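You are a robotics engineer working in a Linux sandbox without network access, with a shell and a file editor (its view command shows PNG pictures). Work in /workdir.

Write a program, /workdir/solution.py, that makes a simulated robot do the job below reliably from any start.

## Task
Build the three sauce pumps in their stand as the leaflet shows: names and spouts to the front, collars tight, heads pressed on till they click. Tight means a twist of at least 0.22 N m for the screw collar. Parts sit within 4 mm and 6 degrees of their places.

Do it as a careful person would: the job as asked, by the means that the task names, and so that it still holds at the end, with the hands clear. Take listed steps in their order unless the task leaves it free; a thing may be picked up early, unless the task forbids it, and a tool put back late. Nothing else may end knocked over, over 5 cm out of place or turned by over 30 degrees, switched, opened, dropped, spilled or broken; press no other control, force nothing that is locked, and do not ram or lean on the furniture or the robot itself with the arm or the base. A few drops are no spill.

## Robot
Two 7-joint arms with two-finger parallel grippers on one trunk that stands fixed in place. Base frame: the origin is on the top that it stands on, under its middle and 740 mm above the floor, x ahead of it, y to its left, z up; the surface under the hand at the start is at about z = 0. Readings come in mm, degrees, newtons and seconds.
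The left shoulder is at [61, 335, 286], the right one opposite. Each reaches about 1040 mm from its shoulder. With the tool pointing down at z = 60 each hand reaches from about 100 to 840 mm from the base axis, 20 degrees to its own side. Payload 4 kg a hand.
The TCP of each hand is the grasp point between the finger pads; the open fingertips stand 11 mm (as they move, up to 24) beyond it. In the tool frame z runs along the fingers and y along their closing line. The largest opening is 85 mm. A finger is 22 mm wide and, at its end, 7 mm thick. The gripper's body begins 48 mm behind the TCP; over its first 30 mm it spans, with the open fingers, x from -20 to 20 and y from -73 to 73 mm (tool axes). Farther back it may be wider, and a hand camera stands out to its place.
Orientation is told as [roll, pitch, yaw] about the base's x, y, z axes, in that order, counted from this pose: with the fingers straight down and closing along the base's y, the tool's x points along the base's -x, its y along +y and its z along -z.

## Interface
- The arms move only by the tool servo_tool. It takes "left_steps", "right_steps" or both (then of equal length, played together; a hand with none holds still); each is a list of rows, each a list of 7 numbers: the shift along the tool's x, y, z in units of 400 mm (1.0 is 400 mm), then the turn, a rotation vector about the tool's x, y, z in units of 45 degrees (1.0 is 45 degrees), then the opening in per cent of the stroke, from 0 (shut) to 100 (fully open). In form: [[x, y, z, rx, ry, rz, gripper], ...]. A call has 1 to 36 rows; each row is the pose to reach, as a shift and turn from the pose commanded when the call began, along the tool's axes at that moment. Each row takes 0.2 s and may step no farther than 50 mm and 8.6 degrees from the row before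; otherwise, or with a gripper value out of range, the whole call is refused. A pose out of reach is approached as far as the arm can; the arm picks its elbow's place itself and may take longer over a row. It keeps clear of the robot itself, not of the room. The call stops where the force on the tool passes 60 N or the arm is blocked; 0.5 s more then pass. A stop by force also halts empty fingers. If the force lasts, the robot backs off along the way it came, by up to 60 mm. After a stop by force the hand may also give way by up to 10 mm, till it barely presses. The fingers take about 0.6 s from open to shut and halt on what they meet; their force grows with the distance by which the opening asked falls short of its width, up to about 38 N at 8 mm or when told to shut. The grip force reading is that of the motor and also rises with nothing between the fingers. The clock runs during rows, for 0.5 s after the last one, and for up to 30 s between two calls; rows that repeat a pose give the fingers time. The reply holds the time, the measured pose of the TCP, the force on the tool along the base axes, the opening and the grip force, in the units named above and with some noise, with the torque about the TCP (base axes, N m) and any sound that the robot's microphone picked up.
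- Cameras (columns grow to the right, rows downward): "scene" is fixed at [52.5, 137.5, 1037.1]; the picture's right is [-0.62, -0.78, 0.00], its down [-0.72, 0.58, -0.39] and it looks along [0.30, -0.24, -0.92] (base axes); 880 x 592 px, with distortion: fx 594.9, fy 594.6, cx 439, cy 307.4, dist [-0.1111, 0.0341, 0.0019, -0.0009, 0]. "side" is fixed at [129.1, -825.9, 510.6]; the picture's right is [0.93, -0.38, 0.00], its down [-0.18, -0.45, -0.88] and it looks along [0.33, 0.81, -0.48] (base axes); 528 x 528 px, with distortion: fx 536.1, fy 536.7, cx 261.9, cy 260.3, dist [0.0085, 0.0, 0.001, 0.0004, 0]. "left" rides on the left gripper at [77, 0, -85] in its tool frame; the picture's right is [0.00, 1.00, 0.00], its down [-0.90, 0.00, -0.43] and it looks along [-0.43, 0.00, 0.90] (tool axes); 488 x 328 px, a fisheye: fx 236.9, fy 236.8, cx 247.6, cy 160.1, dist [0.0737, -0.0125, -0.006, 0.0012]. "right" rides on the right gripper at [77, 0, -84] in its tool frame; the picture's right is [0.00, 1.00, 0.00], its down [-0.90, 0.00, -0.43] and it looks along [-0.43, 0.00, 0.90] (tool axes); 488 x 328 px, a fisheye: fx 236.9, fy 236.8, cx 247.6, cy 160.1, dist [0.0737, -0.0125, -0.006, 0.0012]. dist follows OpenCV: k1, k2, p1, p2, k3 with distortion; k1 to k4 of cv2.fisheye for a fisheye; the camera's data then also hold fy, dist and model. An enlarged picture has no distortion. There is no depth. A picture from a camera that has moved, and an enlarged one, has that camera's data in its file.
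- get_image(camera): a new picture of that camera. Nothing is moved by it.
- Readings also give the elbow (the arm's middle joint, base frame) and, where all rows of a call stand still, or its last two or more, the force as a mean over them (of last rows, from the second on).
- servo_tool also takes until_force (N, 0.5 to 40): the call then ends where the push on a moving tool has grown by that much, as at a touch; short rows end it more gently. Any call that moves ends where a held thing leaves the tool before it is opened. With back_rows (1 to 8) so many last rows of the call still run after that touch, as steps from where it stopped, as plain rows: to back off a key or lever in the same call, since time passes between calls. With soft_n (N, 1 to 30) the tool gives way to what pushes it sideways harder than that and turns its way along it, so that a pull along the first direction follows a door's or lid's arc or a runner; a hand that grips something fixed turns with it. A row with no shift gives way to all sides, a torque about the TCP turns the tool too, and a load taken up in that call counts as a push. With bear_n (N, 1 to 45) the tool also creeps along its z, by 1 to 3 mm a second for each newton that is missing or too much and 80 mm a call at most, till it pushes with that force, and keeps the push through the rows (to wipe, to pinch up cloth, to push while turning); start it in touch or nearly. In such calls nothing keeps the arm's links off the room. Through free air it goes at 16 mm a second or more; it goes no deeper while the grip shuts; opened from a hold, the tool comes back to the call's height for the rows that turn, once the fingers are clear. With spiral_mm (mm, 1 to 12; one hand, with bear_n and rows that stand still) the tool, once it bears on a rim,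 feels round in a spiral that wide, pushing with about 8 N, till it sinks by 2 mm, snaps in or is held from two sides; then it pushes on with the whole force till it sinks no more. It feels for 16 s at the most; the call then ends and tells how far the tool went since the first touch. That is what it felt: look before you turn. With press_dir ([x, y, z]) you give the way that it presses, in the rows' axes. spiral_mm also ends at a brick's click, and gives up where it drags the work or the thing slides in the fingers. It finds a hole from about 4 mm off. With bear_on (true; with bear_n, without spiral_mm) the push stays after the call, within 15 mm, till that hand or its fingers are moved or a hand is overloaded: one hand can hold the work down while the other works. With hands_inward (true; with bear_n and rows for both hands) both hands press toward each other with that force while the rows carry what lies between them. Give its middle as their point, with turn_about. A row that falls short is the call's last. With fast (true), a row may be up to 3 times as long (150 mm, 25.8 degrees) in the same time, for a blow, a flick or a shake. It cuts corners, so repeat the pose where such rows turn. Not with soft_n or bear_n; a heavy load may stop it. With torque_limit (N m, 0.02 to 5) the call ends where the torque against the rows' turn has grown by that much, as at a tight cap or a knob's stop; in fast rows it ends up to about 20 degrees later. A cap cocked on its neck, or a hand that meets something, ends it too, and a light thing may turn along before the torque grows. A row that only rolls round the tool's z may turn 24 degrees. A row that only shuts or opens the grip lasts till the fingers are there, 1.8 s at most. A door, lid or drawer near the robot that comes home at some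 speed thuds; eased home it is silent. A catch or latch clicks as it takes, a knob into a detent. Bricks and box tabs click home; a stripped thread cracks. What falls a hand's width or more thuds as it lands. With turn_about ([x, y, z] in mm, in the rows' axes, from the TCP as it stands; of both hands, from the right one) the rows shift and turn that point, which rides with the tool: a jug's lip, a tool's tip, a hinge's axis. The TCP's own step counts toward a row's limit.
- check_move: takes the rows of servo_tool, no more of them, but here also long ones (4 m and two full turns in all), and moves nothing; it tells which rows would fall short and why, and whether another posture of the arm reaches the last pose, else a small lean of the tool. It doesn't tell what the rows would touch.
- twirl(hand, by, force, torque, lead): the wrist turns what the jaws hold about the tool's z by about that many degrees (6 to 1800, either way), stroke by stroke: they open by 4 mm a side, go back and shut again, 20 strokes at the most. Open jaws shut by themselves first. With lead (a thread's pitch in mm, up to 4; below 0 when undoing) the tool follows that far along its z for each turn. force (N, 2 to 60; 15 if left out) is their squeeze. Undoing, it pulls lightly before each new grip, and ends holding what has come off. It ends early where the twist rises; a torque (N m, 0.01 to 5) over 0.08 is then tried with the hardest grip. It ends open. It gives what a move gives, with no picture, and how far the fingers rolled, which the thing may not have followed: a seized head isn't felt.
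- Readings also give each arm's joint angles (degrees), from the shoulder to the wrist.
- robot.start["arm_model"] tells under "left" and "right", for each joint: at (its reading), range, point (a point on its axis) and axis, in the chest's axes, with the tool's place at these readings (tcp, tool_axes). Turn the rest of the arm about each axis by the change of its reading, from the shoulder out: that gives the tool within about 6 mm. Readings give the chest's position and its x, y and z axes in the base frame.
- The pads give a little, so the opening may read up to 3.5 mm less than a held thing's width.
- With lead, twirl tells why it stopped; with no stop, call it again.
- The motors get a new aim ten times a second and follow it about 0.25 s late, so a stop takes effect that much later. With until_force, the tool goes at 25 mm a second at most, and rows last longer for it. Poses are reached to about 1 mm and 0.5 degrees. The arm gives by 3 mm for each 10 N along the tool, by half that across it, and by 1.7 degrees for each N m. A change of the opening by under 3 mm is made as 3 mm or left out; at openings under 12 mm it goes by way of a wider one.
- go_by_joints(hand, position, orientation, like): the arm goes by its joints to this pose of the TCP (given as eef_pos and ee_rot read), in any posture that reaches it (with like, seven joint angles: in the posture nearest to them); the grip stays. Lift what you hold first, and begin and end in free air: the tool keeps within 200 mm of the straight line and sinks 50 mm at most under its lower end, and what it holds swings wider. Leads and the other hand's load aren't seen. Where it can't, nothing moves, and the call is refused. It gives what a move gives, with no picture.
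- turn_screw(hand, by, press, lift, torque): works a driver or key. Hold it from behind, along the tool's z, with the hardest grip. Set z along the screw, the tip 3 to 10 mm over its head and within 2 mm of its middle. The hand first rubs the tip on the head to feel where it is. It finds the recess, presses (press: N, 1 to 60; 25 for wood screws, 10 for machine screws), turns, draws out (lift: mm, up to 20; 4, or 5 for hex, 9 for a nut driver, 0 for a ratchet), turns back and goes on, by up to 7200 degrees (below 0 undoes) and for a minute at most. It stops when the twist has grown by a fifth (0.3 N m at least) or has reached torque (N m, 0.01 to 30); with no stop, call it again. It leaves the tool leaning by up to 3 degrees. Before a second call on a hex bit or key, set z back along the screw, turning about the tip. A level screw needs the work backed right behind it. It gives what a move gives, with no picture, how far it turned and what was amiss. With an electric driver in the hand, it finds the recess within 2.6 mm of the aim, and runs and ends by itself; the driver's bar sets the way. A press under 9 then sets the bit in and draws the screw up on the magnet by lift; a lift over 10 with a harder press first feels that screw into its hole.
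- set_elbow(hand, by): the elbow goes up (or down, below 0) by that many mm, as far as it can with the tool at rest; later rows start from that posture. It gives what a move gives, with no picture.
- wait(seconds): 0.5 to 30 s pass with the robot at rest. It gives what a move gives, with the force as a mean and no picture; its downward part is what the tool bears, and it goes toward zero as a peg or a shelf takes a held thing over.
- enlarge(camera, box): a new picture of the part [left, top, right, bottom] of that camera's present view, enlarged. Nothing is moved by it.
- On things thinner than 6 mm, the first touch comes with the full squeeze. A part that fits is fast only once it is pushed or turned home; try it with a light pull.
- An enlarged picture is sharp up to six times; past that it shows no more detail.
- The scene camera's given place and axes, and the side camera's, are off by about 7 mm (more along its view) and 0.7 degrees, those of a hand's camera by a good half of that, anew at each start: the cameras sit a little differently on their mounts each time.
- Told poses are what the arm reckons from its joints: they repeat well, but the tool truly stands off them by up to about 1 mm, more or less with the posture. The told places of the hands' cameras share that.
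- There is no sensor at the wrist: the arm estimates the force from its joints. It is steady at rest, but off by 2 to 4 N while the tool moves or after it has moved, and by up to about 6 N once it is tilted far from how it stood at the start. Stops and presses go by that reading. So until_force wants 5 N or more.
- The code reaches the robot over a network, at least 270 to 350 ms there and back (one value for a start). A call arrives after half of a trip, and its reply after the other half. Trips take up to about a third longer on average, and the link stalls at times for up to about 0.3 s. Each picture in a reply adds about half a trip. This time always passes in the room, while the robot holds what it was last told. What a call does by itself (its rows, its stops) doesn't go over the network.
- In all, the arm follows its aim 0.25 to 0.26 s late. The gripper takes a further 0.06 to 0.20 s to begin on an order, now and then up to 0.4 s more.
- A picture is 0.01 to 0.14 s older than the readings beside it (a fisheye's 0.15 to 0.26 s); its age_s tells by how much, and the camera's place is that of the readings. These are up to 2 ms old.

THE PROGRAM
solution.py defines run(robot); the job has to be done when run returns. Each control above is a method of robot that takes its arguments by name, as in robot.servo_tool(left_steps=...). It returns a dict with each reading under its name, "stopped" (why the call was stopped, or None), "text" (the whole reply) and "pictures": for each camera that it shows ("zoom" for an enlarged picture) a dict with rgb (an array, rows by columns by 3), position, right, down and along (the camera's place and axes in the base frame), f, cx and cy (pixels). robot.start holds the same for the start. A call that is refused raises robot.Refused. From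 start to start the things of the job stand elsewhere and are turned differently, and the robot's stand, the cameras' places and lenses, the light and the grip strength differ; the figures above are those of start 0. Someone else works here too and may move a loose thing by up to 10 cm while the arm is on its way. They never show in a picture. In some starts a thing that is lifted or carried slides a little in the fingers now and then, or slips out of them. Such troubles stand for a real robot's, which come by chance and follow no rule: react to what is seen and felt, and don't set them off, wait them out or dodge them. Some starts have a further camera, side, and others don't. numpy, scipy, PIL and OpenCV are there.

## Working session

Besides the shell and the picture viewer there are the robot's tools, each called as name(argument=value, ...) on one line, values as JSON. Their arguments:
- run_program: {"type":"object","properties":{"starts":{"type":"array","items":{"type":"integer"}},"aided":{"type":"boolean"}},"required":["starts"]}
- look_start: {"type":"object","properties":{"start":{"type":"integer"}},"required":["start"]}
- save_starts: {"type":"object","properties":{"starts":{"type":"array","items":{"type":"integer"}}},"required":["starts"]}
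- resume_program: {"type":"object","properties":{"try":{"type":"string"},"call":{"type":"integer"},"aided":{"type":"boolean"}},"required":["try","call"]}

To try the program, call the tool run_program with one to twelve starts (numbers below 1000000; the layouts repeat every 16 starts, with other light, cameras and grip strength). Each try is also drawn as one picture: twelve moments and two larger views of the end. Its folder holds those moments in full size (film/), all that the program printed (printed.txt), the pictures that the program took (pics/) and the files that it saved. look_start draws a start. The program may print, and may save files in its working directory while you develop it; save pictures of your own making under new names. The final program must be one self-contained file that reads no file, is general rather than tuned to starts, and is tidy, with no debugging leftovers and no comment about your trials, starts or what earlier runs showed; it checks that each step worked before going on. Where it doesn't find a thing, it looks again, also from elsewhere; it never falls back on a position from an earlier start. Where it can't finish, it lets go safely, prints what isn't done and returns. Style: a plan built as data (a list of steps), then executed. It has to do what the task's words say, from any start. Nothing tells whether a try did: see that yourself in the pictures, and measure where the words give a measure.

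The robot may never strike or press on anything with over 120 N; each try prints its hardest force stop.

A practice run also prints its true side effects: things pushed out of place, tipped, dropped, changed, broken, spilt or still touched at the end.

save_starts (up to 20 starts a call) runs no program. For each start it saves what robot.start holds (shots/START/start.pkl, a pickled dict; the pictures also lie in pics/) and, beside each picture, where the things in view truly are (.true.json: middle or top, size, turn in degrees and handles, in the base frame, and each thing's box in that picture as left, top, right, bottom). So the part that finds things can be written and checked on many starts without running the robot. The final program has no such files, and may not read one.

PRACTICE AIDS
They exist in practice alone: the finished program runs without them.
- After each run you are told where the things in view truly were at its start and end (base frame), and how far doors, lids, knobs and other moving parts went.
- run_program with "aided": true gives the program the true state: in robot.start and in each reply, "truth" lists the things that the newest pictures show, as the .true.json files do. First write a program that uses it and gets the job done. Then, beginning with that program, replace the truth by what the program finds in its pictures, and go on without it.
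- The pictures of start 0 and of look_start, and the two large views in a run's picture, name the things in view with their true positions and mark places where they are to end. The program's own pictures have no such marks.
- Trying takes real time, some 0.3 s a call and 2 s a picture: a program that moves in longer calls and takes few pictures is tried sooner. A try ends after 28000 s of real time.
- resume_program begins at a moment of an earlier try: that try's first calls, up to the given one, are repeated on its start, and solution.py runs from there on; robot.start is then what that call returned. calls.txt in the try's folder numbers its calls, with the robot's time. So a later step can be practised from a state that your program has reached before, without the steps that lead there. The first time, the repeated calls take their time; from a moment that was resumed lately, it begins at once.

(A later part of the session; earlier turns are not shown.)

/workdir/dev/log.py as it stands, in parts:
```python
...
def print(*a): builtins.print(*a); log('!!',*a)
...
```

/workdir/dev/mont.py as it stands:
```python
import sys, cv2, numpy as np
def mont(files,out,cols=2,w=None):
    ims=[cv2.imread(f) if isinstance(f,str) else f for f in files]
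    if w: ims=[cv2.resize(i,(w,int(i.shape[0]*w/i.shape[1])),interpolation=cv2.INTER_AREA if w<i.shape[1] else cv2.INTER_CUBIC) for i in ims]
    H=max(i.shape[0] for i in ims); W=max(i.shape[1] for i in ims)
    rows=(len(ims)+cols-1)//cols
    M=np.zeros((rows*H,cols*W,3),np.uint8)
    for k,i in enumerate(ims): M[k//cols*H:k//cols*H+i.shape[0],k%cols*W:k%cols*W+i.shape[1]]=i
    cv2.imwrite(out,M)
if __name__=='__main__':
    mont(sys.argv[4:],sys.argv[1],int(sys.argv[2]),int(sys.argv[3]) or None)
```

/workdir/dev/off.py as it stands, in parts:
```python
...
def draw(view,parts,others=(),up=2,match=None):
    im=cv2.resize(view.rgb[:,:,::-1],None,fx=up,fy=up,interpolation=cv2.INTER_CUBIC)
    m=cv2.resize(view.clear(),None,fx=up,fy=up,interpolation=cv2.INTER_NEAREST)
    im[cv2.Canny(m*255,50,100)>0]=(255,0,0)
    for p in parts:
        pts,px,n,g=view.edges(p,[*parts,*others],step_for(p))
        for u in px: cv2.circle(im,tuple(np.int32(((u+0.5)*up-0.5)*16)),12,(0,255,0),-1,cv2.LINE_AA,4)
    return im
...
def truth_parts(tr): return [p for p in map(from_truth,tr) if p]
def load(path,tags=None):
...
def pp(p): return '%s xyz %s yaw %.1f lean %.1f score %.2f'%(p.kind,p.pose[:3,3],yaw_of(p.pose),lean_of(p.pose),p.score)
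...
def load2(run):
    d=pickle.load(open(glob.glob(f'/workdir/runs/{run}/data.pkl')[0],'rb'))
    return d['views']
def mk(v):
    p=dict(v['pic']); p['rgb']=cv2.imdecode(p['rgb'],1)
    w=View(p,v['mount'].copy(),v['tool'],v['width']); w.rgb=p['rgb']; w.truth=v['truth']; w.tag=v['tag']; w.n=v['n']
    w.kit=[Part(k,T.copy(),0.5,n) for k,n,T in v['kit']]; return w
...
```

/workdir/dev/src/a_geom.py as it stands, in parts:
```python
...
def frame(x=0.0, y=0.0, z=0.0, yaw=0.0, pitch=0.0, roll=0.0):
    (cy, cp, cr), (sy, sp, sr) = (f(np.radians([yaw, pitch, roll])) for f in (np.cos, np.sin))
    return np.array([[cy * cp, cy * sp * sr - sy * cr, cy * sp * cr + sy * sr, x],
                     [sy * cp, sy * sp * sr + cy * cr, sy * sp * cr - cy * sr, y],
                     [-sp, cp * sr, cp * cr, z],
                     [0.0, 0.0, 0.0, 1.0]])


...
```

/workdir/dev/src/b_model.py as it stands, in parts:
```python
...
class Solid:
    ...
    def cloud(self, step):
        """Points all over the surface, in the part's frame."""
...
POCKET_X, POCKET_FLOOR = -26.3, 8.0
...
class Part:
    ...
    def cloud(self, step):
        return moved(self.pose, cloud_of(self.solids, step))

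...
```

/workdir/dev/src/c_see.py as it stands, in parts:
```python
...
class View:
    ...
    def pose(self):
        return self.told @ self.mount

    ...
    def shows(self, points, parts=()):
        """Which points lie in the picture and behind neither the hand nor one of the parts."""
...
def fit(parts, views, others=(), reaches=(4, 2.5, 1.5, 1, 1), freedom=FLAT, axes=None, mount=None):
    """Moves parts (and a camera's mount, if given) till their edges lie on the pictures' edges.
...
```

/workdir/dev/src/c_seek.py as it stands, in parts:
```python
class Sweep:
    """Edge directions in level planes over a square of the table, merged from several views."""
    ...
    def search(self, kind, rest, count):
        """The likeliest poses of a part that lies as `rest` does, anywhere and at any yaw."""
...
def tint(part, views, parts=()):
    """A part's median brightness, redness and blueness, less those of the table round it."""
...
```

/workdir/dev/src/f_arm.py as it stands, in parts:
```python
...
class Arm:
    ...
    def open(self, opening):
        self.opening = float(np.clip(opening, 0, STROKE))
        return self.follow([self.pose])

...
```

```bash
cd /workdir && cat > dev/t25.py <<'E'
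import sys; sys.path.insert(0,'dev')
from off import *
for run in sys.argv[1:]:
    V=load2(run); 
    sc=[mk(v) for v in V if v['tag'].startswith('survey/scan')]
    for w in sc: w.mount=np.eye(4)
    t=[p for p in truth_parts(pickle.load(open(f'runs/{run}/data.pkl','rb'))['truth']) if p.kind=='stand'][0]
    stands=Sweep(sc,(400,-200),700,4).search('stand',frame(),4)
    print(run,'true',pp(t))
    for s in stands:
        a=s.score; fit([s],sc,reaches=(8,5,3,2))
        f=replace(s,pose=s.pose@frame(2*POCKET_X,yaw=180)); fit([f],sc,reaches=(8,5,3,2))
        g=replace(s,pose=s.pose@frame(yaw=180)); fit([g],sc,reaches=(8,5,3,2))
        print('  %.2f'%a,pp(s),'tint',tint(s,sc),'| flip %.2f'%f.score,tint(f,sc),'| turn %.2f'%g.score)
    last=[mk(v) for v in V if v['tag'].startswith('survey')]
    ms={}
    fin={v['side']:v['mount'] for v in V if not v['tag'].startswith('survey')}
    for w,v in zip(last,[v for v in V if v['tag'].startswith('survey')]): w.mount=fin.get(v['side'],v['mount'])
    a=replace(t); fit([a],last); f=replace(t,pose=t.pose@frame(2*POCKET_X,yaw=180)); fit([f],last)
    print('  close: true %.2f flip %.2f'%(a.score,f.score), tint(a,last), tint(f,last))
    if run==sys.argv[1]:
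        ims=[draw(w,[a],up=1) for w in last if w.shows(a.cloud(20)).mean()>0.8][:6]
        cv2.imwrite('v/o.png',np.vstack([np.hstack([cv2.resize(i,(480,480),interpolation=cv2.INTER_AREA) for i in ims[k:k+3]]) for k in (0,3)]))
E
OMP_NUM_THREADS=1 python dev/t25.py 015_start67 015_start64 015_start65 015_start68 015_start74 015_start78
```

```text
015_start67 true stand xyz [ 399. -124.    0.] yaw -180.0 lean 0.0 score 0.00
  0.37 stand xyz [ 451.88 -122.94    0.  ] yaw 0.6 lean 0.0 score 0.41 tint [ 0.16 -0.11  0.16] | flip 0.45 [ 0.29 -0.28  0.42] | turn 0.18
  0.31 stand xyz [451.58 -92.28   0.  ] yaw 0.5 lean 0.0 score 0.31 tint [ 0.06  0.   -0.01] | flip 0.30 [ 0.24 -0.25  0.37] | turn 0.14
  0.30 stand xyz [ 528.27 -120.74    0.  ] yaw 179.3 lean 0.0 score 0.22 tint [-0.02 -0.    0.  ] | flip 0.19 [ 0.15 -0.12  0.17] | turn 0.15
  0.30 stand xyz [ 528.24 -100.05    0.  ] yaw 179.6 lean 0.0 score 0.21 tint [-0.03  0.    0.  ] | flip 0.18 [ 0.14 -0.11  0.13] | turn 0.15
  close: true 0.73 flip 0.61 [ 0.23 -0.29  0.46] [-0.09 -0.    0.01]
015_start64 true stand xyz [452. -25.   0.] yaw -180.0 lean 0.0 score 0.00
  0.31 stand xyz [452.41 -24.33   0.  ] yaw 180.0 lean 0.0 score 0.50 tint [ 0.34 -0.29  0.39] | flip 0.38 [ 0.08 -0.06  0.08] | turn 0.23
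  0.31 stand xyz [506.88 -24.69   0.  ] yaw -0.3 lean 0.0 score 0.40 tint [ 0.08 -0.06  0.08] | flip 0.51 [ 0.35 -0.29  0.38] | turn 0.22
  0.27 stand xyz [211.69 -52.64   0.  ] yaw 149.2 lean 0.0 score 0.20 tint [-0.04 -0.02  0.04] | flip 0.12 [ 0.07  0.   -0.  ] | turn 0.09
  0.24 stand xyz [143.47 -20.17   0.  ] yaw -30.3 lean 0.0 score 0.17 tint [-0.07 -0.02  0.02] | flip 0.10 [ 0.11  0.06 -0.11] | turn 0.13
  close: true 0.56 flip 0.47 [ 0.22 -0.29  0.46] [-0.03 -0.01  0.02]
015_start65 true stand xyz [ 414. -355.    0.] yaw 0.0 lean 0.0 score 0.00
  0.37 stand xyz [ 411.6  -354.81    0.  ] yaw -0.0 lean 0.0 score 0.57 tint [ 0.2  -0.26  0.35] | flip 0.37 [ 0.05 -0.19  0.23] | turn 0.27
  0.33 stand xyz [ 359.11 -355.07    0.  ] yaw 180.0 lean 0.0 score 0.37 tint [ 0.05 -0.18  0.22] | flip 0.57 [ 0.2  -0.26  0.35] | turn 0.17
  0.31 stand xyz [ 468.04 -354.22    0.  ] yaw 0.5 lean 0.0 score 0.18 tint [-0.06  0.03 -0.  ] | flip 0.21 [ 0.28 -0.28  0.36] | turn 0.16
  0.29 stand xyz [ 159.1  -495.81    0.  ] yaw 114.8 lean 0.0 score 0.18 tint [-0.07 -0.01  0.01] | flip 0.15 [ 0.1   0.03 -0.06] | turn 0.08
  close: true 0.69 flip 0.52 [ 0.19 -0.27  0.42] [-0.05 -0.1   0.15]
015_start68 true stand xyz [380. -45.   0.] yaw 173.0 lean 0.0 score 0.00
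  0.38 stand xyz [432.   -53.95   0.  ] yaw -7.7 lean 0.0 score 0.46 tint [ 0.02 -0.06  0.07] | flip 0.51 [ 0.23 -0.27  0.39] | turn 0.24
  0.37 stand xyz [380.09 -46.86   0.  ] yaw 172.1 lean 0.0 score 0.51 tint [ 0.22 -0.27  0.39] | flip 0.47 [ 0.03 -0.06  0.08] | turn 0.23
  0.29 stand xyz [435.83 -26.32   0.  ] yaw -7.8 lean 0.0 score 0.34 tint [-0.01 -0.03  0.05] | flip 0.35 [ 0.22 -0.26  0.38] | turn 0.19
  0.29 stand xyz [ 500.96 -144.82    0.  ] yaw -179.9 lean 0.0 score 0.26 tint [-0.04  0.02  0.  ] | flip 0.26 [ 0.08 -0.15  0.28] | turn 0.18
  close: true 0.75 flip 0.66 [ 0.21 -0.29  0.47] [-0.04 -0.01  0.02]
015_start74 true stand xyz [ 395. -400.    0.] yaw 176.0 lean 0.0 score 0.00
  0.33 stand xyz [ 446.73 -408.33    0.  ] yaw -4.7 lean 0.0 score 0.43 tint [ 0.09 -0.06  0.05] | flip 0.49 [ 0.31 -0.27  0.33] | turn 0.20
  0.30 stand xyz [ 393.57 -404.      0.  ] yaw 175.6 lean 0.0 score 0.47 tint [ 0.32 -0.27  0.32] | flip 0.43 [ 0.09 -0.06  0.05] | turn 0.24
  0.27 stand xyz [ 444.75 -424.68    0.  ] yaw -4.4 lean 0.0 score 0.31 tint [ 0.02 -0.03  0.01] | flip 0.35 [ 0.29 -0.26  0.31] | turn 0.16
  0.26 stand xyz [ 207.98 -404.56    0.  ] yaw -176.9 lean 0.0 score 0.20 tint [-0.05 -0.    0.  ] | flip 0.14 [ 0.12  0.14 -0.24] | turn 0.10
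  close: true 0.68 flip 0.61 [ 0.23 -0.28  0.43] [-0.01 -0.03  0.03]
015_start78 true stand xyz [ 394. -519.    0.] yaw 176.0 lean 0.0 score 0.00
  0.31 stand xyz [ 447.63 -522.03    0.  ] yaw -4.0 lean 0.0 score 0.27 tint [ 0.08 -0.1   0.14] | flip 0.39 [ 0.31 -0.32  0.44] | turn 0.17
  0.29 stand xyz [ 396.1  -518.13    0.  ] yaw 176.5 lean 0.0 score 0.37 tint [ 0.33 -0.32  0.43] | flip 0.30 [ 0.08 -0.1   0.16] | turn 0.25
  0.25 stand xyz [528.11 231.52   0.  ] yaw -0.1 lean 0.0 score 0.21 tint [-0.11  0.03 -0.  ] | flip 0.18 [-0.16  0.02  0.07] | turn 0.14
  0.25 stand xyz [528.14 212.     0.  ] yaw -0.2 lean 0.0 score 0.21 tint [-0.12  0.01  0.04] | flip 0.18 [-0.13  0.01  0.08] | turn 0.14
  close: true 0.74 flip 0.62 [ 0.2  -0.31  0.47] [-0.05 -0.09  0.17]
```

```bash
cd /workdir && awk '/STEP chili crock/,/nowhere/' runs/015_start68/log.txt | sed 's/ q \[.*\]//' | grep -v 'align\|picture\|peek servo' | cut -c1-230
```

```text
==== STEP chili crock real 486
   #106 l find_name servo 12  t 236 [190.  -61.6 110.5] [  -0.1    0.  -172.3] F [ 0.4  0.5 -0.3] w 85.1 
  refit find_name 1 True chili [121.2 -72.3   0. ] yaw 7.1 lean 0.0 sc 0.74 | true-est [0.8 1.3 0. ] dyaw 90 tilt 0 z [0.0, 78.0]
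  strokes 0.033
   #108 l find_name servo 8  t 240 [ 164.5 -126.8  110.4] [  0.    0.1 127.7] F [2.1 1.8 0.4] w 85.1 
  refit find_name 1 True chili [121.2 -72.4   0. ] yaw 7.7 lean 0.0 sc 0.75 | true-est [0.8 1.4 0. ] dyaw 89 tilt 0 z [0.0, 78.0]
  strokes 0.073
  named False chili [121.2 -72.4   0. ] yaw 7.7 lean 0.0 sc 0.75 | true-est [0.8 1.4 0. ] dyaw 89 tilt 0 z [0.0, 78.0]
  refit pick 1 True chili [121.8 -71.6   0. ] yaw 7.4 lean 0.0 sc 0.76 | true-est [0.2 0.6 0. ] dyaw 90 tilt 0 z [0.0, 78.0]
   #112 l pick servo 9  t 248 [125.4 -71.3 101.4] [   0.   -12.  -172.3] F [1.3 0.1 1.3] w 74.1 
  refit pick 2 True chili [121.8 -72.3   0. ] yaw 6.6 lean 0.0 sc 0.71 | true-est [0.2 1.3 0. ] dyaw 90 tilt 0 z [0.0, 78.0]
   #117 l pick/lower servo 7 {'until_force': 7} t 255 [123.4 -71.8  55.5] [   0.   -11.9 -173.3] F [0.7 2.1 0. ] w 74.1 
  -> -0.26686371590276536
   #118 l pick servo 1  t 257 [123.6 -71.8  55.9] [   0.   -11.9 -173.3] F [1.1 1.1 0.2] w 55.9 
   #119 l put_down servo 14  t 261 [461.5 239.   83.8] [  0.1 -12.2 119.8] F [-0.8  1.9 -1.7] w 55.9 
  inhand False chili [460.4 240.7  27.9] yaw -60.2 lean 0.2 sc 0.71 | true-est [-0.6 -1.6  0.1] dyaw 90 tilt 0 z [28.0, 106.0]
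   #125 l put_down/lower servo 6 {'until_force': 7} t 270 [461.1 238.6  56.1] [  0.1 -12.1 119.9] F [-0.8  1.3  0.8] w 55.9 stopped in row 6 (left hand): the force on the tool changed by as much as was asked; the commanded pose no
  -> 0.20000000000000284
   #126 l put_down servo 1  t 271 [461.3 238.6  56.1] [  0.1 -12.1 119.9] F [-0.2  1.2  0.4] w 65.1 
   #127 l put_down servo 2  t 273 [460.6 238.8 101.3] [  0.2 -11.5 119.8] F [-0.8  1.9 -0.6] w 65.1 
  setback its name can't be made out where it stood
!! chili crock: its name can't be made out where it stood
   #128 l find_name servo 21  t 278 [430.2 292.5 123.3] [ -1.    1.8 -83.4] F [-0.6  0.8 -0.7] w 85.1 
   #129 l find_name servo 4  t 280 [425.6 300.1 110.3] [  0.    0.2 -60. ] F [0.3 1.1 0.2] w 85.1 
  refit find_name 1 True chili [461.6 237.5   0.2] yaw -60.2 lean 0.1 sc 0.73 | true-est [-1.7  1.5 -0.2] dyaw 90 tilt 0 z [0.0, 78.0]
  strokes 0.027
   #131 l find_name servo 15  t 284 [521.2 275.2 109.7] [  -0.4    0.1 -150.3] F [-0.1  0.9  0.3] w 85.1 
  refit find_name 1 True chili [459.6 237.5   0.2] yaw -59.8 lean 0.1 sc 0.74 | true-est [ 0.3  1.5 -0.2] dyaw 90 tilt 0 z [0.0, 78.0]
  strokes 0.517
   #133 l find_name servo 12  t 288 [495.2 179.4 110.5] [  0.2   0.  120.1] F [-0.5  1.2  1.3] w 85.1 
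  refit find_name 1 True chili [459.5 239.3   0.2] yaw -59.4 lean 0.1 sc 0.76 | true-est [ 0.4 -0.2 -0.2] dyaw 89 tilt 0 z [0.0, 78.0]
  strokes 0.051
   #135 l find_name servo 8  t 292 [426.  179.4 111. ] [ 0.2  0.  59.8] F [-0.7  1.8  0. ] w 85.1 
  refit find_name 1 True chili [460.1 239.    0.2] yaw -59.0 lean 0.1 sc 0.70 | true-est [-0.2 -0.  -0.2] dyaw 89 tilt 0 z [0.0, 78.0]
  strokes 0.037
  named True chili [460.1 239.    0.2] yaw 31.0 lean 0.1 sc 0.70 | true-est [-0.2 -0.  -0.2] dyaw -1 tilt 0 z [0.0, 78.0]
  way left cost 19 lean 0 turn 90
  refit pick 1 True chili [460.1 238.8   0.2] yaw 30.2 lean 0.1 sc 0.78 | true-est [-0.2  0.2 -0.2] dyaw -0 tilt 0 z [0.0, 78.0]
   #139 l pick servo 2  t 298 [459.9 238.3  99.3] [ -0.2  -0.2 120.6] F [-0.4  0.2 -0.9] w 74.1 
  refit pick 2 True chili [460.  238.8   0.2] yaw 30.3 lean 0.1 sc 0.77 | true-est [-0.1  0.3 -0.2] dyaw -0 tilt 0 z [0.0, 78.0]
   #143 l pick/lower servo 8 {'until_force': 7} t 304 [459.9 239.2  54.1] [  0.4  -0.2 120.2] F [1.  0.5 1.2] w 74.1 
  -> -0.01817264868381585
   #144 l pick servo 1  t 306 [459.9 239.2  54.1] [  0.3  -0.2 120.3] F [1.2 1.5 0.6] w 55.9 
  setback the left arm stopped on its way: stopped in row 6 (left hand): the held thing left the tool; the commanded pose is now the measured one
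  refit set_in 1 True stand [380.6 -45.7   0. ] yaw 172.8 lean 0.0 sc 0.85 | true-est [-0.6  0.7  0. ] dyaw 0 tilt 0 z [0.0, 26.0]
   #148 l set_in servo 3  t 315 [407.  -49.9 103.9] [  0.   -0.3 -97.4] F [0.6 1.5 0.9] w 0.0 
  setback it slipped from the fingers
!! chili crock: it slipped from the fingers
   #149 l overview/park servo 30  t 322 [203.9 637.9 320.1] [ -0.2   0.  154.8] F [1.2 2.2 1.1] w 0.0 
   #150 l overview/park set_e  {'by': 300} t 323 [204.  637.8 319.8] [ -0.1  -0.1 154.9] F [1.2 2.2 1.2] w 0.0 
   #151 r seek/overview servo 23  t 329 [406.  -48.6 229.4] [ 0.2  0.2 89.2] F [0.6 1.5 1.1] w 85.1 
   #154 r seek/overview servo 11  t 333 [407.4 -50.  230.5] [ -0.3   0.2 168.8] F [ 1.4  1.1 -0.3] w 85.1 
   #155 r seek/overview set_e  {'by': 300} t 335 [406.5 -50.  231.1] [ -0.3   0.2 168.7] F [0.7 2.  0. ] w 85.1 
   #158 r seek/overview servo 19  t 341 [407.  -50.3 229.3] [ -0.2   0.3 -50.9] F [1.5 1.5 0.4] w 85.1 
   #159 r seek/overview set_e  {'by': 300} t 343 [406.9 -50.2 229.6] [ -0.2   0.3 -51. ] F [ 1.3 -0.2  0. ] w 85.1 
   #162 r scan/park servo 26  t 355 [ 276.1 -390.3  229.8] [ -0.4   0.2 152.3] F [0.7 2.7 0.1] w 85.1 
   #163 r scan/park servo 26  t 361 [ 176.5 -649.4  320.5] [-0.3 -0.2 19.9] F [ 0.9  0.9 -0.1] w 85.1 
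   #164 r scan/park set_e  {'by': 300} t 362 [ 176.9 -649.2  320. ] [-0.2 -0.2 20. ] F [ 0.7  0.9 -0.4] w 85.1 
   #165 l seek/scan servo 23  t 368 [356.5 -20.8 321. ] [-0.3 -0.1 40.2] F [-0.1  0.2  1.6] w 0.0 
   #168 l seek/scan servo 7  t 372 [492.8 172.3 320.5] [ 0.   0.  69.9] F [1.5 0.9 1.9] w 0.0 
   #171 l seek/scan servo 6  t 376 [512.4 408.5 319.4] [ 0.  -0.1 99.9] F [ 0.1 -0.2 -0.1] w 0.0 
   #174 l scan/park servo 12  t 380 [203.1 638.6 320.8] [  0.2  -0.1 155.1] F [2.1 1.1 0.1] w 0.0 
   #175 r seek/scan servo 4  t 382 [ 178.7 -774.1  320.2] [ 0.1  0.  15.3] F [0.9 1.2 0.5] w 85.1 
   #176 r seek/scan set_e  {'by': 300} t 384 [ 178.7 -774.1  320.3] [ 0.   0.  15.3] F [0.7 1.1 0.6] w 85.1 
   #179 r seek/scan servo 6  t 388 [ 385.7 -656.8  319.5] [ 0.1 -0.2 44.5] F [1.2 1.7 0.4] w 85.1 
   #182 r seek/scan servo 6  t 391 [ 503.7 -447.7  319.1] [ 0.2  0.5 75.2] F [ 1.4  2.3 -0.2] w 85.1 
   #185 r seek/scan servo 7  t 394 [ 503.9 -211.2  320.9] [ -0.3  -0.1 105.1] F [1.9 2.  0.1] w 85.1 
   #188 r seek/scan servo 7  t 398 [385.8  -5.6 320.8] [ -0.2   0.  134.8] F [1.4 1.5 0.8] w 85.1 
   #191 r seek/scan servo 7  t 401 [178.3 114.3 320.2] [  0.1   0.  165. ] F [2.  1.  0.7] w 85.1 
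  seek chili [428.5 217.4  28. ] yaw 135.4 lean 90.0 sc 0.67 | true-est [ 0.2  0.2 -0. ] dyaw 91 tilt 90 z [0.0, 56.0]
  refit pick 1 True chili [428.9 217.5  28. ] yaw 135.8 lean 90.0 sc 0.80 | true-est [ 0.   0.3 -0. ] dyaw 90 tilt 90 z [0.0, 56.0]
   #196 r handy_way/pick servo 6  t 435 [392.2 254.3  75.8] [ -0.2   0.1 135.8] F [ 0.5  0.1 -0.3] w 74.1 
  refit pick 2 True chili [428.6 217.4  28. ] yaw 135.8 lean 90.0 sc 0.76 | true-est [ 0.3  0.4 -0. ] dyaw 90 tilt 90 z [0.0, 56.0]
   #202 r pick/lower servo 6 {'until_force': 7} t 442 [392.4 252.7  31.9] [  0.2   0.4 135.8] F [0.6 1.6 0.5] w 74.1 
  -> -0.015026221291815745
   #203 r handy_way/pick servo 1  t 444 [392.5 252.5  32.6] [  0.2   0.4 135.8] F [0.  1.5 0.6] w 55.9 
   #204 r handy_way/put_down servo 13  t 448 [460.7 240.9  64.9] [  -0.1    0.2 -150.1] F [2.  2.2 1. ] w 55.9 
  inhand True chili [502.8 263.9  56.7] yaw 56.5 lean 90.2 sc 0.76 | true-est [1.  0.5 0.4] dyaw 44 tilt 89 z [29.0, 86.0]
   #208 r put_down/lower servo 7 {'until_force': 7} t 455 [461.7 243.2  32.4] [   0.2    0.2 -150.2] F [ 0.6 -0.4  4.3] w 55.9 
  -> -3.951034374281683
   #209 r handy_way/put_down servo 1  t 456 [461.7 243.3  32.3] [   0.2    0.3 -150.2] F [2.2 0.7 0.1] w 65.1 
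   #210 r handy_way/put_down servo 2  t 458 [460.9 241.4  73.3] [   0.2    0.3 -150.2] F [ 0.9  0.9 -1. ] w 65.1 
  way right cost 41 lean 57 turn 0
  refit pick 1 True chili [506.2 268.2  24.2] yaw -14.8 lean 90.2 sc 0.64 | true-est [-0.5  0.4  3.9] dyaw -45 tilt 90 z [0.0, 56.0]
   #213 r pick servo 3  t 463 [459.8 241.7  74.7] [   0.4   33.1 -149.5] F [-0.4  0.2  2. ] w 74.1 
  refit pick 2 True chili [505.9 268.2  27.6] yaw 5.7 lean 90.6 sc 0.78 | true-est [-0.1  0.3  0.8] dyaw -66 tilt 90 z [0.0, 56.0]
   #217 r pick/lower servo 8 {'until_force': 7} t 469 [458.9 241.6  33. ] [   0.6   33.6 -149.8] F [-1.   2.3  4.1] w 74.1 
  -> -0.2760115674106629
   #218 r pick servo 1  t 471 [459.  241.5  33.3] [   0.3   33.7 -149.6] F [-0.2  0.5  1.2] w 55.9 
   #219 r put_down servo 27  t 477 [184.9  96.7  83.4] [ -0.3 -57.1 150.1] F [ 3.8  0.6 -3. ] w 55.9 
   #220 r put_down set_e  {'by': 300} t 480 [185.   96.9  83.9] [ -0.4 -57.  150.2] F [ 3.4  1.  -3.2] w 55.9 
  inhand False chili [179.7 100.2  30. ] yaw 149.9 lean 0.2 sc 0.78 | true-est [ 1.4 -0.1 -1. ] dyaw -90 tilt 1 z [29.0, 108.0]
   #227 r put_down/lower servo 5 {'until_force': 7} t 489 [184.5  96.6  54.7] [  0.  -56.8 149.9] F [ 2.5  1.1 -1.3] w 55.9 stopped in row 4 (right hand): the force on the tool changed by as much as was asked; the commanded pose n
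  -> 0.8057886914773746
   #228 r put_down servo 1  t 490 [184.6  96.6  54.8] [ -0.1 -56.7 150. ] F [ 2.5  1.4 -1.8] w 65.1 
   #229 r put_down servo 2  t 492 [185.1  96.   99.3] [  0.  -56.6 149.9] F [ 3.3  0.8 -2.5] w 65.1 
   #230 r find_name servo 12  t 495 [179.8  30.5 111.9] [ 0.1 -0.1 90. ] F [ 1.4  2.7 -0.4] w 85.1 
  refit find_name 1 True chili [179.5  97.9   0.8] yaw 152.6 lean 0.2 sc 0.66 | true-est [ 0.7  1.  -0.8] dyaw -93 tilt 0 z [0.0, 78.0]
  strokes 0.139
   #232 r find_name servo 20  t 501 [139.8  97.3 162. ] [   0.2    0.  -117.4] F [0.8 0.6 0.2] w 85.1 
   #233 r find_name servo 13  t 504 [117.6 135.3 109.6] [ -0.3  -0.4 -29.9] F [1.6 0.6 0.4] w 85.1 
  refit find_name 1 True chili [179.7  98.9   0.8] yaw 149.6 lean 0.2 sc 0.67 | true-est [ 0.4  0.1 -0.8] dyaw -90 tilt 0 z [0.0, 78.0]
  strokes 0.049
   #235 r find_name servo 19  t 510 [239.4 134.  110.5] [   0.     0.  -150.2] F [1.5 0.5 0.4] w 85.1 
  refit find_name 1 True chili [180.5  98.8   0.8] yaw 147.3 lean 0.2 sc 0.67 | true-est [-0.4  0.1 -0.8] dyaw -87 tilt 0 z [0.0, 78.0]
  strokes 0.616
   #237 r find_name servo 9  t 514 [239.3  65.1 110.9] [ -0.4   0.2 150. ] F [-0.1  0.8  0.4] w 85.1 
  refit find_name 1 True chili [179.9  98.7   0.8] yaw 149.1 lean 0.2 sc 0.67 | true-est [ 0.2  0.2 -0.8] dyaw -89 tilt 0 z [0.0, 78.0]
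  strokes 0.102
  named True chili [179.9  98.7   0.8] yaw 59.1 lean 0.2 sc 0.67 | true-est [ 0.2  0.2 -0.8] dyaw 1 tilt 0 z [0.0, 78.0]
  way right cost 34 lean 0 turn -90
  refit pick 1 True chili [180.   99.4   0.8] yaw 59.7 lean 0.2 sc 0.75 | true-est [ 0.1 -0.4 -0.8] dyaw 0 tilt 0 z [0.0, 78.0]
   #242 r pick servo 3  t 523 [179.5  99.3  99.8] [ -0.1   0.1 -30.1] F [ 0.6  0.1 -0.7] w 74.1 
  refit pick 2 True chili [180.3  99.2   0.8] yaw 59.8 lean 0.2 sc 0.67 | true-est [-0.2 -0.2 -0.8] dyaw 0 tilt 0 z [0.0, 78.0]
   #246 r pick/lower servo 8 {'until_force': 7} t 530 [180.9  99.2  54.7] [  0.   -0.1 -30.4] F [0.3 0.6 0.8] w 74.1 
  -> 0.0011544932871530023
   #247 r pick servo 1  t 532 [181.   99.4  55.2] [  0.   -0.1 -30.4] F [-0.1  1.1  0.6] w 55.9 
  refit set_in 1 True stand [379.6 -45.8   0. ] yaw 172.6 lean 0.0 sc 0.81 | true-est [0.4 0.8 0. ] dyaw 0 tilt 0 z [0.0, 26.0]
   #251 r set_in servo 3  t 543 [405.9 -48.8 105.2] [-0.1  0.3 82.7] F [ 1.6  1.8 -3.3] w 55.9 
   #252 r set_in set_e  {'by': 300} t 544 [405.8 -48.6 105.4] [-0.1  0.2 82.7] F [ 0.6  0.2 -1.2] w 55.9 
  inhand True chili [405.3 -48.7  38.7] yaw 172.7 lean 0.2 sc 0.67 | true-est [ 0.8 -0.5  0.3] dyaw 0 tilt 0 z [39.0, 118.0]
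   #258 r set_in/lower servo 9 {'until_force': 7} t 553 [406.8 -49.2  74. ] [ 0.   0.1 82.8] F [0.8 2.2 3.8] w 55.9 
  -> -0.6876924382161462
   #259 r set_in servo 1  t 555 [406.8 -49.2  71.8] [ 0.   0.1 82.3] F [2.  2.3 0.9] w 65.1 
   #260 r check servo 4  t 556 [405.7 -49.1 126.3] [-0.3 -0.2 98. ] F [ 1.6  0.7 -0.5] w 65.1 
  refit check 2 True chili [406.2 -49.5   7.3] yaw 172.5 lean 0.1 sc 0.74 | true-est [0.8 0.4 0.7] dyaw 1 tilt 0 z [8.0, 86.0]
  misfit [ 0.6 -0.7  0.2]
==== STEP mustard crock real 797
   #264 r find_name/park servo 27  t 566 [ 173.1 -649.4  318.3] [ 0.2 -0.1 19.6] F [0.7 0.6 1. ] w 65.1 
   #265 r find_name/park set_e  {'by': 300} t 568 [ 173.2 -649.7  318.4] [ 0.3 -0.1 19.6] F [0.5 0.7 0.7] w 65.1 
   #266 l find_name servo 26  t 574 [486.4 255.1 109.3] [ 0.2 -0.1 18.4] F [0.6 0.8 0. ] w 84.9 
  refit find_name 1 True mustard [553.2 277.7   0. ] yaw 81.2 lean 0.0 sc 0.70 | true-est [-1.2  0.3  0. ] dyaw -1 tilt 0 z [0.0, 78.0]
  strokes 0.042
   #268 l find_name servo 22  t 581 [538.6 314.1 292. ] [  0.2   0.  173.5] F [ 0.8  1.5 -0.3] w 84.9 
   #269 l find_name servo 15  t 585 [567.3 345.7 109.6] [  -0.1   -0.3 -101.6] F [1.8 0.8 0.7] w 84.9 
   #270 l find_name set_e  {'by': 300} t 586 [567.3 345.8 109.8] [   0.    -0.2 -101.6] F [0.3 1.5 0.4] w 84.9 
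  refit find_name 1 True mustard [552.5 275.8   0. ] yaw 80.4 lean 0.0 sc 0.80 | true-est [-0.5  2.2  0. ] dyaw -0 tilt 0 z [0.0, 78.0]
  strokes 0.393
   #272 l find_name servo 23  t 594 [574.3 257.9 119.7] [ -0.1   0.  138.5] F [-0.1  1.2  0.4] w 84.9 
  refit find_name 1 True mustard [551.8 277.5   0. ] yaw 80.3 lean 0.0 sc 0.80 | true-est [0.2 0.5 0. ] dyaw -0 tilt 0 z [0.0, 78.0]
  strokes 0.023
   #274 l find_name servo 13  t 598 [538.7 208.  110.1] [ 0.4  0.1 78.2] F [0.6 1.4 0.1] w 84.9 
  refit find_name 1 True mustard [552.3 278.9   0. ] yaw 81.1 lean 0.0 sc 0.76 | true-est [-0.3 -0.9  0. ] dyaw -1 tilt 0 z [0.0, 78.0]
  strokes 0.036
  named True mustard [552.3 278.9   0. ] yaw 81.1 lean 0.0 sc 0.76 | true-est [-0.3 -0.9  0. ] dyaw -1 tilt 0 z [0.0, 78.0]
  way left cost 33 lean 12 turn 0
  refit pick 1 True mustard [552.3 277.3   0. ] yaw 80.6 lean 0.0 sc 0.74 | true-est [-0.3  0.7  0. ] dyaw -1 tilt 0 z [0.0, 78.0]
   #278 l pick servo 6  t 605 [552.1 277.6 101.8] [ -0.1 -12.   80.5] F [-0.8  2.8  0. ] w 74.1 
  refit pick 2 True mustard [552.3 277.4   0. ] yaw 80.8 lean 0.0 sc 0.74 | true-est [-0.3  0.6  0. ] dyaw -1 tilt 0 z [0.0, 78.0]
   #283 l pick/lower servo 7 {'until_force': 7} t 612 [552.2 276.1  54.7] [  0.1 -12.   80.6] F [0.4 1.2 0.7] w 74.1 
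  -> -1.0668637159027625
   #284 l pick servo 1  t 614 [551.7 276.2  55.4] [  0.1 -12.   80.5] F [0.4 1.4 1. ] w 55.9 
  setback the left arm stopped on its way: stopped in row 6 (left hand): the held thing left the tool; the commanded pose is now the measured one
  refit set_in 1 True stand [381.1 -45.9   0. ] yaw 172.7 lean 0.0 sc 0.74 | true-est [-1.1  0.9  0. ] dyaw 0 tilt 0 z [0.0, 26.0]
   #288 l set_in servo 3  t 623 [ 396.7 -136.2  105.8] [  0.1 -12.1 172.6] F [0.8 0.1 0. ] w 0.0 
  setback it slipped from the fingers
!! mustard crock: it slipped from the fingers
   #289 l overview/park servo 35  t 632 [201.5 637.2 319.4] [  0.    0.1 155. ] F [-0.5  1.1 -0.3] w 0.0 
   #290 l overview/park set_e  {'by': 300} t 633 [201.5 637.1 319.4] [  0.    0.1 155. ] F [-0.1  1.3 -0.3] w 0.0 
   #291 r seek/overview servo 19  t 638 [ 395.3 -135.3  230.1] [ 0.1 -0.1 80.1] F [2.7 1.2 0. ] w 65.1 
   #294 r seek/overview servo 10  t 642 [ 395.4 -136.4  229.6] [  0.4   0.  160.1] F [ 1.8 -0.2 -0.1] w 65.1 
   #297 r seek/overview servo 18  t 647 [ 395.1 -136.5  230.3] [  0.2   0.3 -60. ] F [0.4 0.9 0.6] w 65.1 
   #300 r scan/park servo 27  t 659 [ 270.  -429.8  230.4] [ -0.3   0.2 141.8] F [ 0.7  0.4 -0.3] w 65.1 
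   #301 r scan/park servo 23  t 664 [ 175.4 -648.9  319.6] [-0.2  0.  19.8] F [ 0.6  0.4 -0.8] w 65.1 
   #302 l seek/scan servo 24  t 670 [356.8 -22.5 319.8] [ 0.1 -0.1 40.2] F [ 1.4  1.1 -1.7] w 0.0 
   #305 l seek/scan servo 6  t 674 [492.6 172.  320.7] [-0.2  0.2 70. ] F [ 0.8  0.7 -0.4] w 0.0 
   #308 l seek/scan servo 7  t 677 [513.  410.7 319.9] [-0.2 -0.1 99.9] F [ 0.1  0.1 -1.4] w 0.0 
   #311 l scan/park servo 11  t 681 [202.8 637.1 321.6] [  0.    0.1 155.1] F [ 0.9 -1.   0.6] w 0.0 
   #312 r seek/scan servo 4  t 683 [ 179.3 -774.9  319.5] [ 0.  -0.3 15.2] F [1.6 2.3 0.6] w 65.1 
   #313 r seek/scan set_e  {'by': 300} t 685 [ 179.6 -774.2  319.4] [ 0.  -0.3 15.2] F [ 1.4  1.4 -0.1] w 65.1 
   #316 r seek/scan servo 7  t 688 [ 385.8 -655.1  319.8] [ 0.   0.2 44.8] F [0.1 2.  0.3] w 65.1 
   #319 r seek/scan servo 6  t 692 [ 503.3 -450.7  319.9] [ 0.1  0.1 75. ] F [1.5 0.4 0.1] w 65.1 
   #322 r seek/scan servo 6  t 695 [ 503.1 -209.5  320.9] [  0.   -0.1 105.3] F [1.5 0.4 0.6] w 65.1 
   #325 r seek/scan servo 7  t 698 [386.2  -4.9 320.2] [ -0.1   0.3 134.8] F [1.7 1.5 0.2] w 65.1 
   #328 r seek/scan servo 6  t 701 [178.2 113.3 321.2] [ -0.1   0.  165.2] F [0.6 1.1 0.3] w 65.1 
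   #329 r seek/scan set_e  {'by': 300} t 703 [178.8 113.5 321. ] [ -0.1  -0.1 165.2] F [-0.1  1.8  0.1] w 65.1 
  setback it is nowhere to be seen
```

View /workdir/runs/015_start68/film.png

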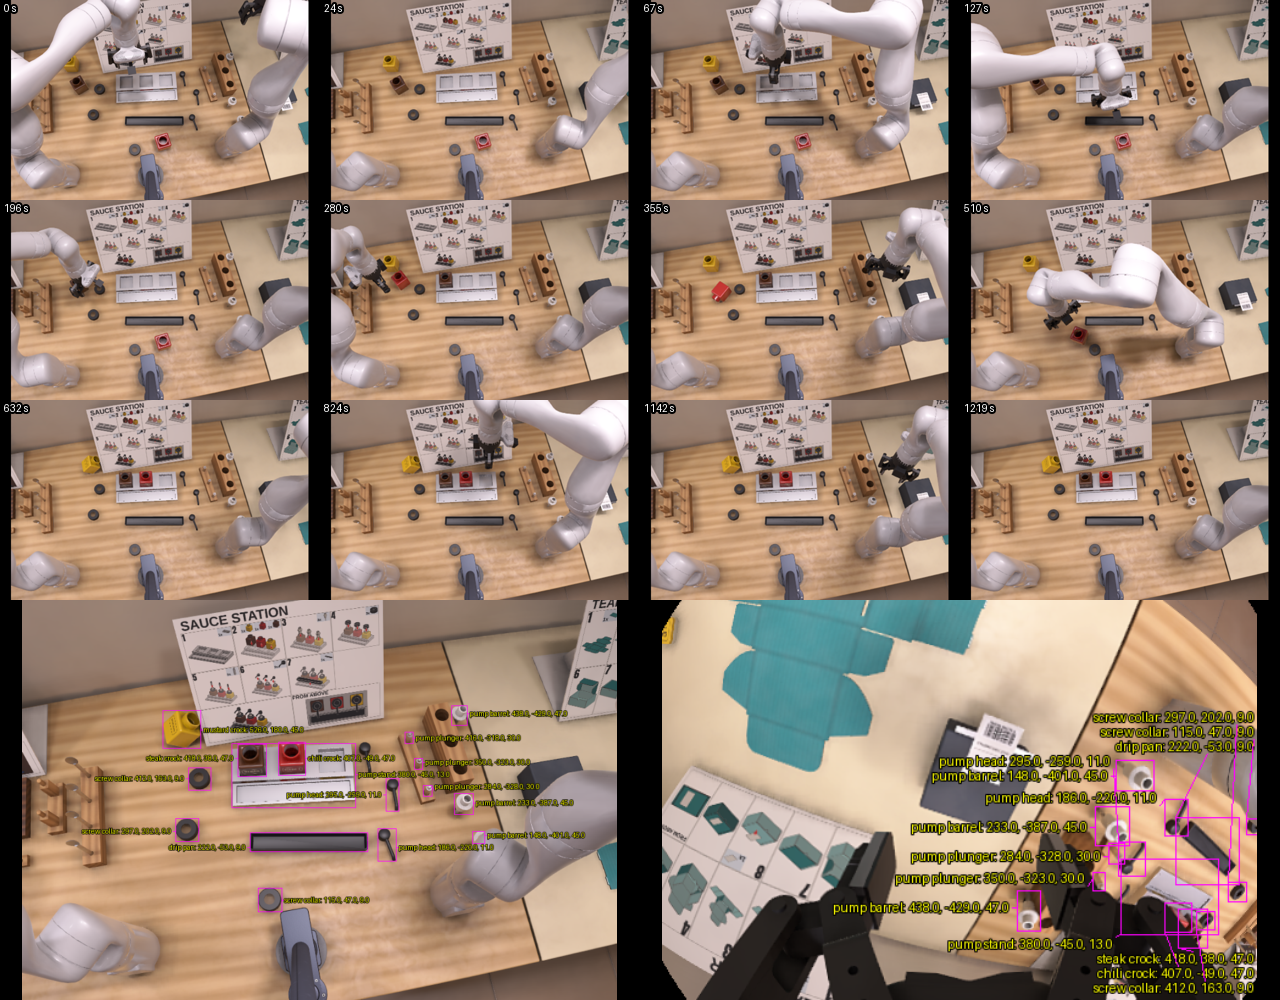

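```bash
cd /workdir && grep '#14[4-6] \|#28[4-6] ' runs/015_start68/log.txt | cut -c1-200; echo; awk '/STEP drip/,0' runs/015_start74/log.txt | sed 's/ q \[.*\]//' | grep -v 'align\|peek servo' | cut -c1-200 | head -48; echo; awk '/STEP drip/,0' runs/015_start65/log.txt | sed 's/ q \[.*\]//' | grep -v 'align\|peek servo' | cut -c1-200 | head -30
```

```text
   #144 l pick servo 1  t 306 [459.9 239.2  54.1] [  0.3  -0.2 120.3] F [1.2 1.5 0.6] w 55.9 q [  3  36 -13 112  14  34  34] 
   #145 l set_in/peek servo 24  t 308 [444.6 152.1  98.8] [  0.1  -0.5 153.9] F [-0.4  1.3 -1.5] w 0.0 q [ 21  32  -6 107   4  42  -2] stopped in row 6 (left hand): the held thing left the tool; the c
   #146 l set_in/peek servo 18  t 313 [401.4 -93.9 100.4] [ -0.1   0.2 -96.9] F [ 0.4  0.  -0.7] w 0.0 q [  62   44   20   83  -17   56 -121] 
   #284 l pick servo 1  t 614 [551.7 276.2  55.4] [  0.1 -12.   80.5] F [0.4 1.4 1. ] w 55.9 q [ 9 44 -8 95 25 46 67] 
   #285 l set_in/peek servo 17  t 616 [502.9 182.8 168.9] [ -2.6  -6.8 101.9] F [-0.3  2.3  0.7] w 0.0 q [17 31 -9 93 13 59 46] stopped in row 6 (left hand): the held thing left the tool; the commande
   #286 l set_in/peek servo 16  t 621 [ 352.4 -131.4  110.4] [  0.  -12.2 172.7] F [ 2.7  1.7 -0.1] w 0.0 q [ 52  48  -2  70  -8  70 -42] 

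==== STEP drip pan real 1742
   #546 picture 146 f 355
  refit pick 1 True pan [ 172.5 -402.     0. ] yaw 2.6 lean 0.0 sc 0.64 | true-est [-0.5 -1.   0. ] dyaw 0 tilt 0 z [0.0, 18.0]
   #547 r handy_way/pick servo 2  t 1220 [ 192.9 -455.    80. ] [ -0.1 -24.   92.9] F [ 0.6 -0.9  0.1] w 19.1 
   #548 picture 147 f 341
  refit pick 2 True pan [ 172.7 -401.9    0. ] yaw 2.7 lean 0.0 sc 0.67 | true-est [-0.7 -1.1  0. ] dyaw 0 tilt 0 z [0.0, 18.0]
   #551 r pick/lower servo 8 {'until_force': 7} t 1226 [ 193.7 -454.8   35.2] [ -0.1 -24.1  92.9] F [-0.3 -2.  -1.2] w 19.1 
  -> 0.5235736900135777
   #552 r handy_way/pick servo 1  t 1228 [ 193.8 -454.9   35.6] [  0.1 -23.7  92.8] F [ 0.5 -1.3  2.4] w 3.1 
   #553 r handy_way/put_down servo 19  t 1232 [ 443.7 -137.7   65.3] [ -0.3 -24.  120.2] F [-0.4 -0.9 -1. ] w 2.7 
   #554 picture 148 f 292
  inhand False pan [ 400.9 -100.2   29.6] yaw 30.1 lean 0.3 sc 0.67 | true-est [ 2.1 -0.8  0.4] dyaw -0 tilt 3 z [28.0, 49.0]
   #558 r put_down/lower servo 7 {'until_force': 7} t 1240 [ 443.7 -137.3   35.7] [  0.1 -23.9 119.7] F [ 0.1 -1.5  2. ] w 3.1 stopped in row 7 (right hand): the force on the tool changed by as much a
  -> 0.10000000000000853
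   #559 r handy_way/put_down servo 1  t 1242 [ 443.7 -137.2   34.7] [  0.1 -23.9 119.7] F [0.1 0.  0.9] w 12.1 
   #560 r handy_way/put_down servo 2  t 1243 [ 443.5 -137.4   80.1] [  0.  -23.8 119.7] F [ 1.  -1.3 -1. ] w 12.1 
  way right cost 56 lean 0 turn -90
   #563 r pick/peek set_e  {'by': 300} t 1253 [ 436.6 -199.3   91.9] [  0.    0.1 -60.2] F [-0.1 -1.9  1. ] w 19.9 
   #564 picture 149 f 459
  refit pick 1 True pan [401.4 -99.6   0. ] yaw 30.1 lean 0.1 sc 0.74 | true-est [ 0.6 -0.5 -0. ] dyaw -0 tilt 0 z [0.0, 18.0]
   #565 r pick servo 3  t 1255 [ 407.1 -146.1   78.3] [ -0.4  -0.3 -59.7] F [1.9 0.7 1.1] w 19.9 
   #566 picture 150 f 322
  refit pick 2 True pan [401.3 -99.4   0. ] yaw 30.2 lean 0.1 sc 0.74 | true-est [ 0.7 -0.6 -0. ] dyaw -0 tilt 0 z [0.0, 18.0]
   #572 r pick/lower servo 5 {'until_force': 7} t 1264 [ 407.5 -146.6   32.7] [ -0.2   0.3 -59.7] F [-0.8  0.8  1.2] w 19.9 
  -> 0.25510821162758646
   #573 r pick servo 1  t 1265 [ 407.9 -146.5   33.8] [ -0.2   0.  -59.8] F [-0.3  0.6  2.5] w 3.1 
  setback the right arm stopped on its way: stopped in row 4 (right hand): the held thing left the tool; the commanded pose is now the measured one
   #576 picture 151 f 460
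  refit set_in 1 True stand [ 395. -400.    0.] yaw 175.8 lean 0.0 sc 0.77 | true-est [-0. -0.  0.] dyaw 0 tilt 0 z [0.0, 26.0]
   #577 r set_in servo 5  t 1273 [ 310.  -437.2   76.4] [  0.1  -0.2 -94.5] F [0.  0.5 0.1] w 0.0 
   #578 picture 152 f 244
  inhand True pan [ 332.4 -400.1   46.7] yaw -4.5 lean 11.1 sc 0.74 | true-est [ 58.7 292.8 -46.6] dyaw 35 tilt 0 z [0.0, 18.0]
   #581 r set_in/lower servo 8 {'until_force': 7} t 1280 [ 333.4 -427.6   42.3] [  0.6 -11.1 -94.2] F [-2.3  0.   2.4] w 0.0 
  -> -2.282958784565622
   #582 r set_in servo 1  t 1281 [ 334.2 -427.5   42.1] [  0.6 -10.9 -94. ] F [-2.7 -0.6  2.6] w 10.1 
   #583 r check servo 6  t 1284 [ 356.  -396.2  197. ] [ -0.3  -0.3 -94.4] F [ 1.6 -1.   0.2] w 10.1 
   #584 picture 153 f 407
   #586 picture 154 f 517
  refit check 2 True pan [ 355.2 -400.8   11.8] yaw -4.5 lean 2.9 sc 0.70 | true-est [ 35.6 292.2 -11.8] dyaw 35 tilt 0 z [0.0, 18.0]
  setback it sits 4 mm aside, 4 mm high and 3 degrees off
!! drip pan: it sits 4 mm aside, 4 mm high and 3 degrees off
  setback no hand can take it as it lies
!! drip pan: no hand can take it as it lies
  setback no hand can take it as it lies
!! drip pan: no hand can take it as it lies
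  setback no hand can take it as it lies
!! drip pan: no hand can take it as it lies
  setback no hand can take it as it lies

==== STEP drip pan real 1879
   #592 picture 151 f 514
  refit pick 1 True pan [ 145.6 -463.4    0. ] yaw 115.4 lean 0.0 sc 0.64 | true-est [-0.6  0.4  0. ] dyaw -0 tilt 0 z [0.0, 18.0]
   #593 r handy_way/pick servo 4  t 1293 [ 206.7 -453.6   78.2] [  -0.3  -36.  -154.1] F [-2.4 -1.6 -0.7] w 19.8 
   #594 picture 152 f 389
  refit pick 2 True pan [ 143.7 -463.6    0. ] yaw 115.6 lean 0.0 sc 0.59 | true-est [1.3 0.6 0. ] dyaw -1 tilt 0 z [0.0, 18.0]
   #598 r pick/lower servo 7 {'until_force': 7} t 1300 [ 204.8 -454.5   34.2] [  -0.3  -36.  -154.1] F [ 0.6 -1.6 -0.2] w 19.8 
  -> 0.07244320106585178
   #599 r handy_way/pick servo 1  t 1302 [ 205.2 -454.6   35. ] [  -0.5  -36.  -154. ] F [ 0.2 -1.   1.7] w 3.0 
   #600 r handy_way/put_down servo 8  t 1304 [ 280.1 -606.8   65.6] [   0.7  -36.1 -150.5] F [ 0.3 -0.4 -1.1] w 2.7 
   #601 picture 153 f 380
  inhand False pan [ 219.6 -620.8   30.5] yaw 119.9 lean 0.6 sc 0.59 | true-est [ 1.4 -0.3  0.5] dyaw 0 tilt 4 z [30.0, 50.0]
   #604 r put_down/lower servo 7 {'until_force': 7} t 1311 [ 280.9 -606.7   35.4] [   0.   -36.3 -149.7] F [-0.5 -0.1  1.5] w 3.0 stopped in row 7 (right hand): the force on the tool changed by as muc
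  -> 0.3999999999999986
   #605 r handy_way/put_down servo 1  t 1312 [ 280.8 -606.7   35.4] [   0.1  -36.3 -149.7] F [-0.6 -0.4  0.2] w 12.2 
   #606 r handy_way/put_down servo 2  t 1314 [ 280.7 -606.1   80.1] [   0.1  -36.1 -149.7] F [ 1.4  0.6 -3.2] w 12.2 
  way right cost 42 lean 0 turn -90
   #609 picture 154 f 303
  refit pick 1 True pan [ 222.2 -620.8    0.7] yaw 120.1 lean 0.3 sc 0.71 | true-est [-0.2 -0.3 -0.7] dyaw -0 tilt 0 z [0.0, 18.0]
   #610 r pick servo 3  t 1323 [ 193.7 -659.1   78.2] [ 0.2  0.  30.1] F [ 1.5 -1.1 -1.3] w 20.1 
   #611 picture 155 f 306
  refit pick 2 True pan [ 222.5 -620.7    0.7] yaw 120.2 lean 0.3 sc 0.71 | true-est [-0.6 -0.4 -0.7] dyaw -0 tilt 0 z [0.0, 18.0]
   #617 r pick/lower servo 6 {'until_force': 7} t 1332 [ 194.8 -658.6   33.6] [-0.3  0.3 30.2] F [ 0.7 -1.1 -0.3] w 20.1 
  -> 0.3555444455379586
   #618 r pick servo 1  t 1333 [ 194.6 -658.2   34.4] [-0.2  0.3 29.8] F [ 0.1  0.9 -0.3] w 3.0 
   #620 picture 156 f 348
  refit set_in 1 True stand [ 414.  -354.8    0. ] yaw 0.0 lean 0.0 sc 0.64 | true-est [-0.  -0.2  0. ] dyaw -0 tilt 0 z [0.0, 26.0]
   #621 r set_in servo 6  t 1341 [ 496.9 -398.4   74.9] [ 0.   0.1 89.9] F [ 0.8 -0.6 -0.4] w 2.7 
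   #622 picture 157 f 243
  inhand False pan [ 478.6 -355.3   41.4] yaw 179.9 lean 0.1 sc 0.71 | true-est [ 1.4 -0.8 -0.4] dyaw 0 tilt 3 z [39.0, 60.0]
```

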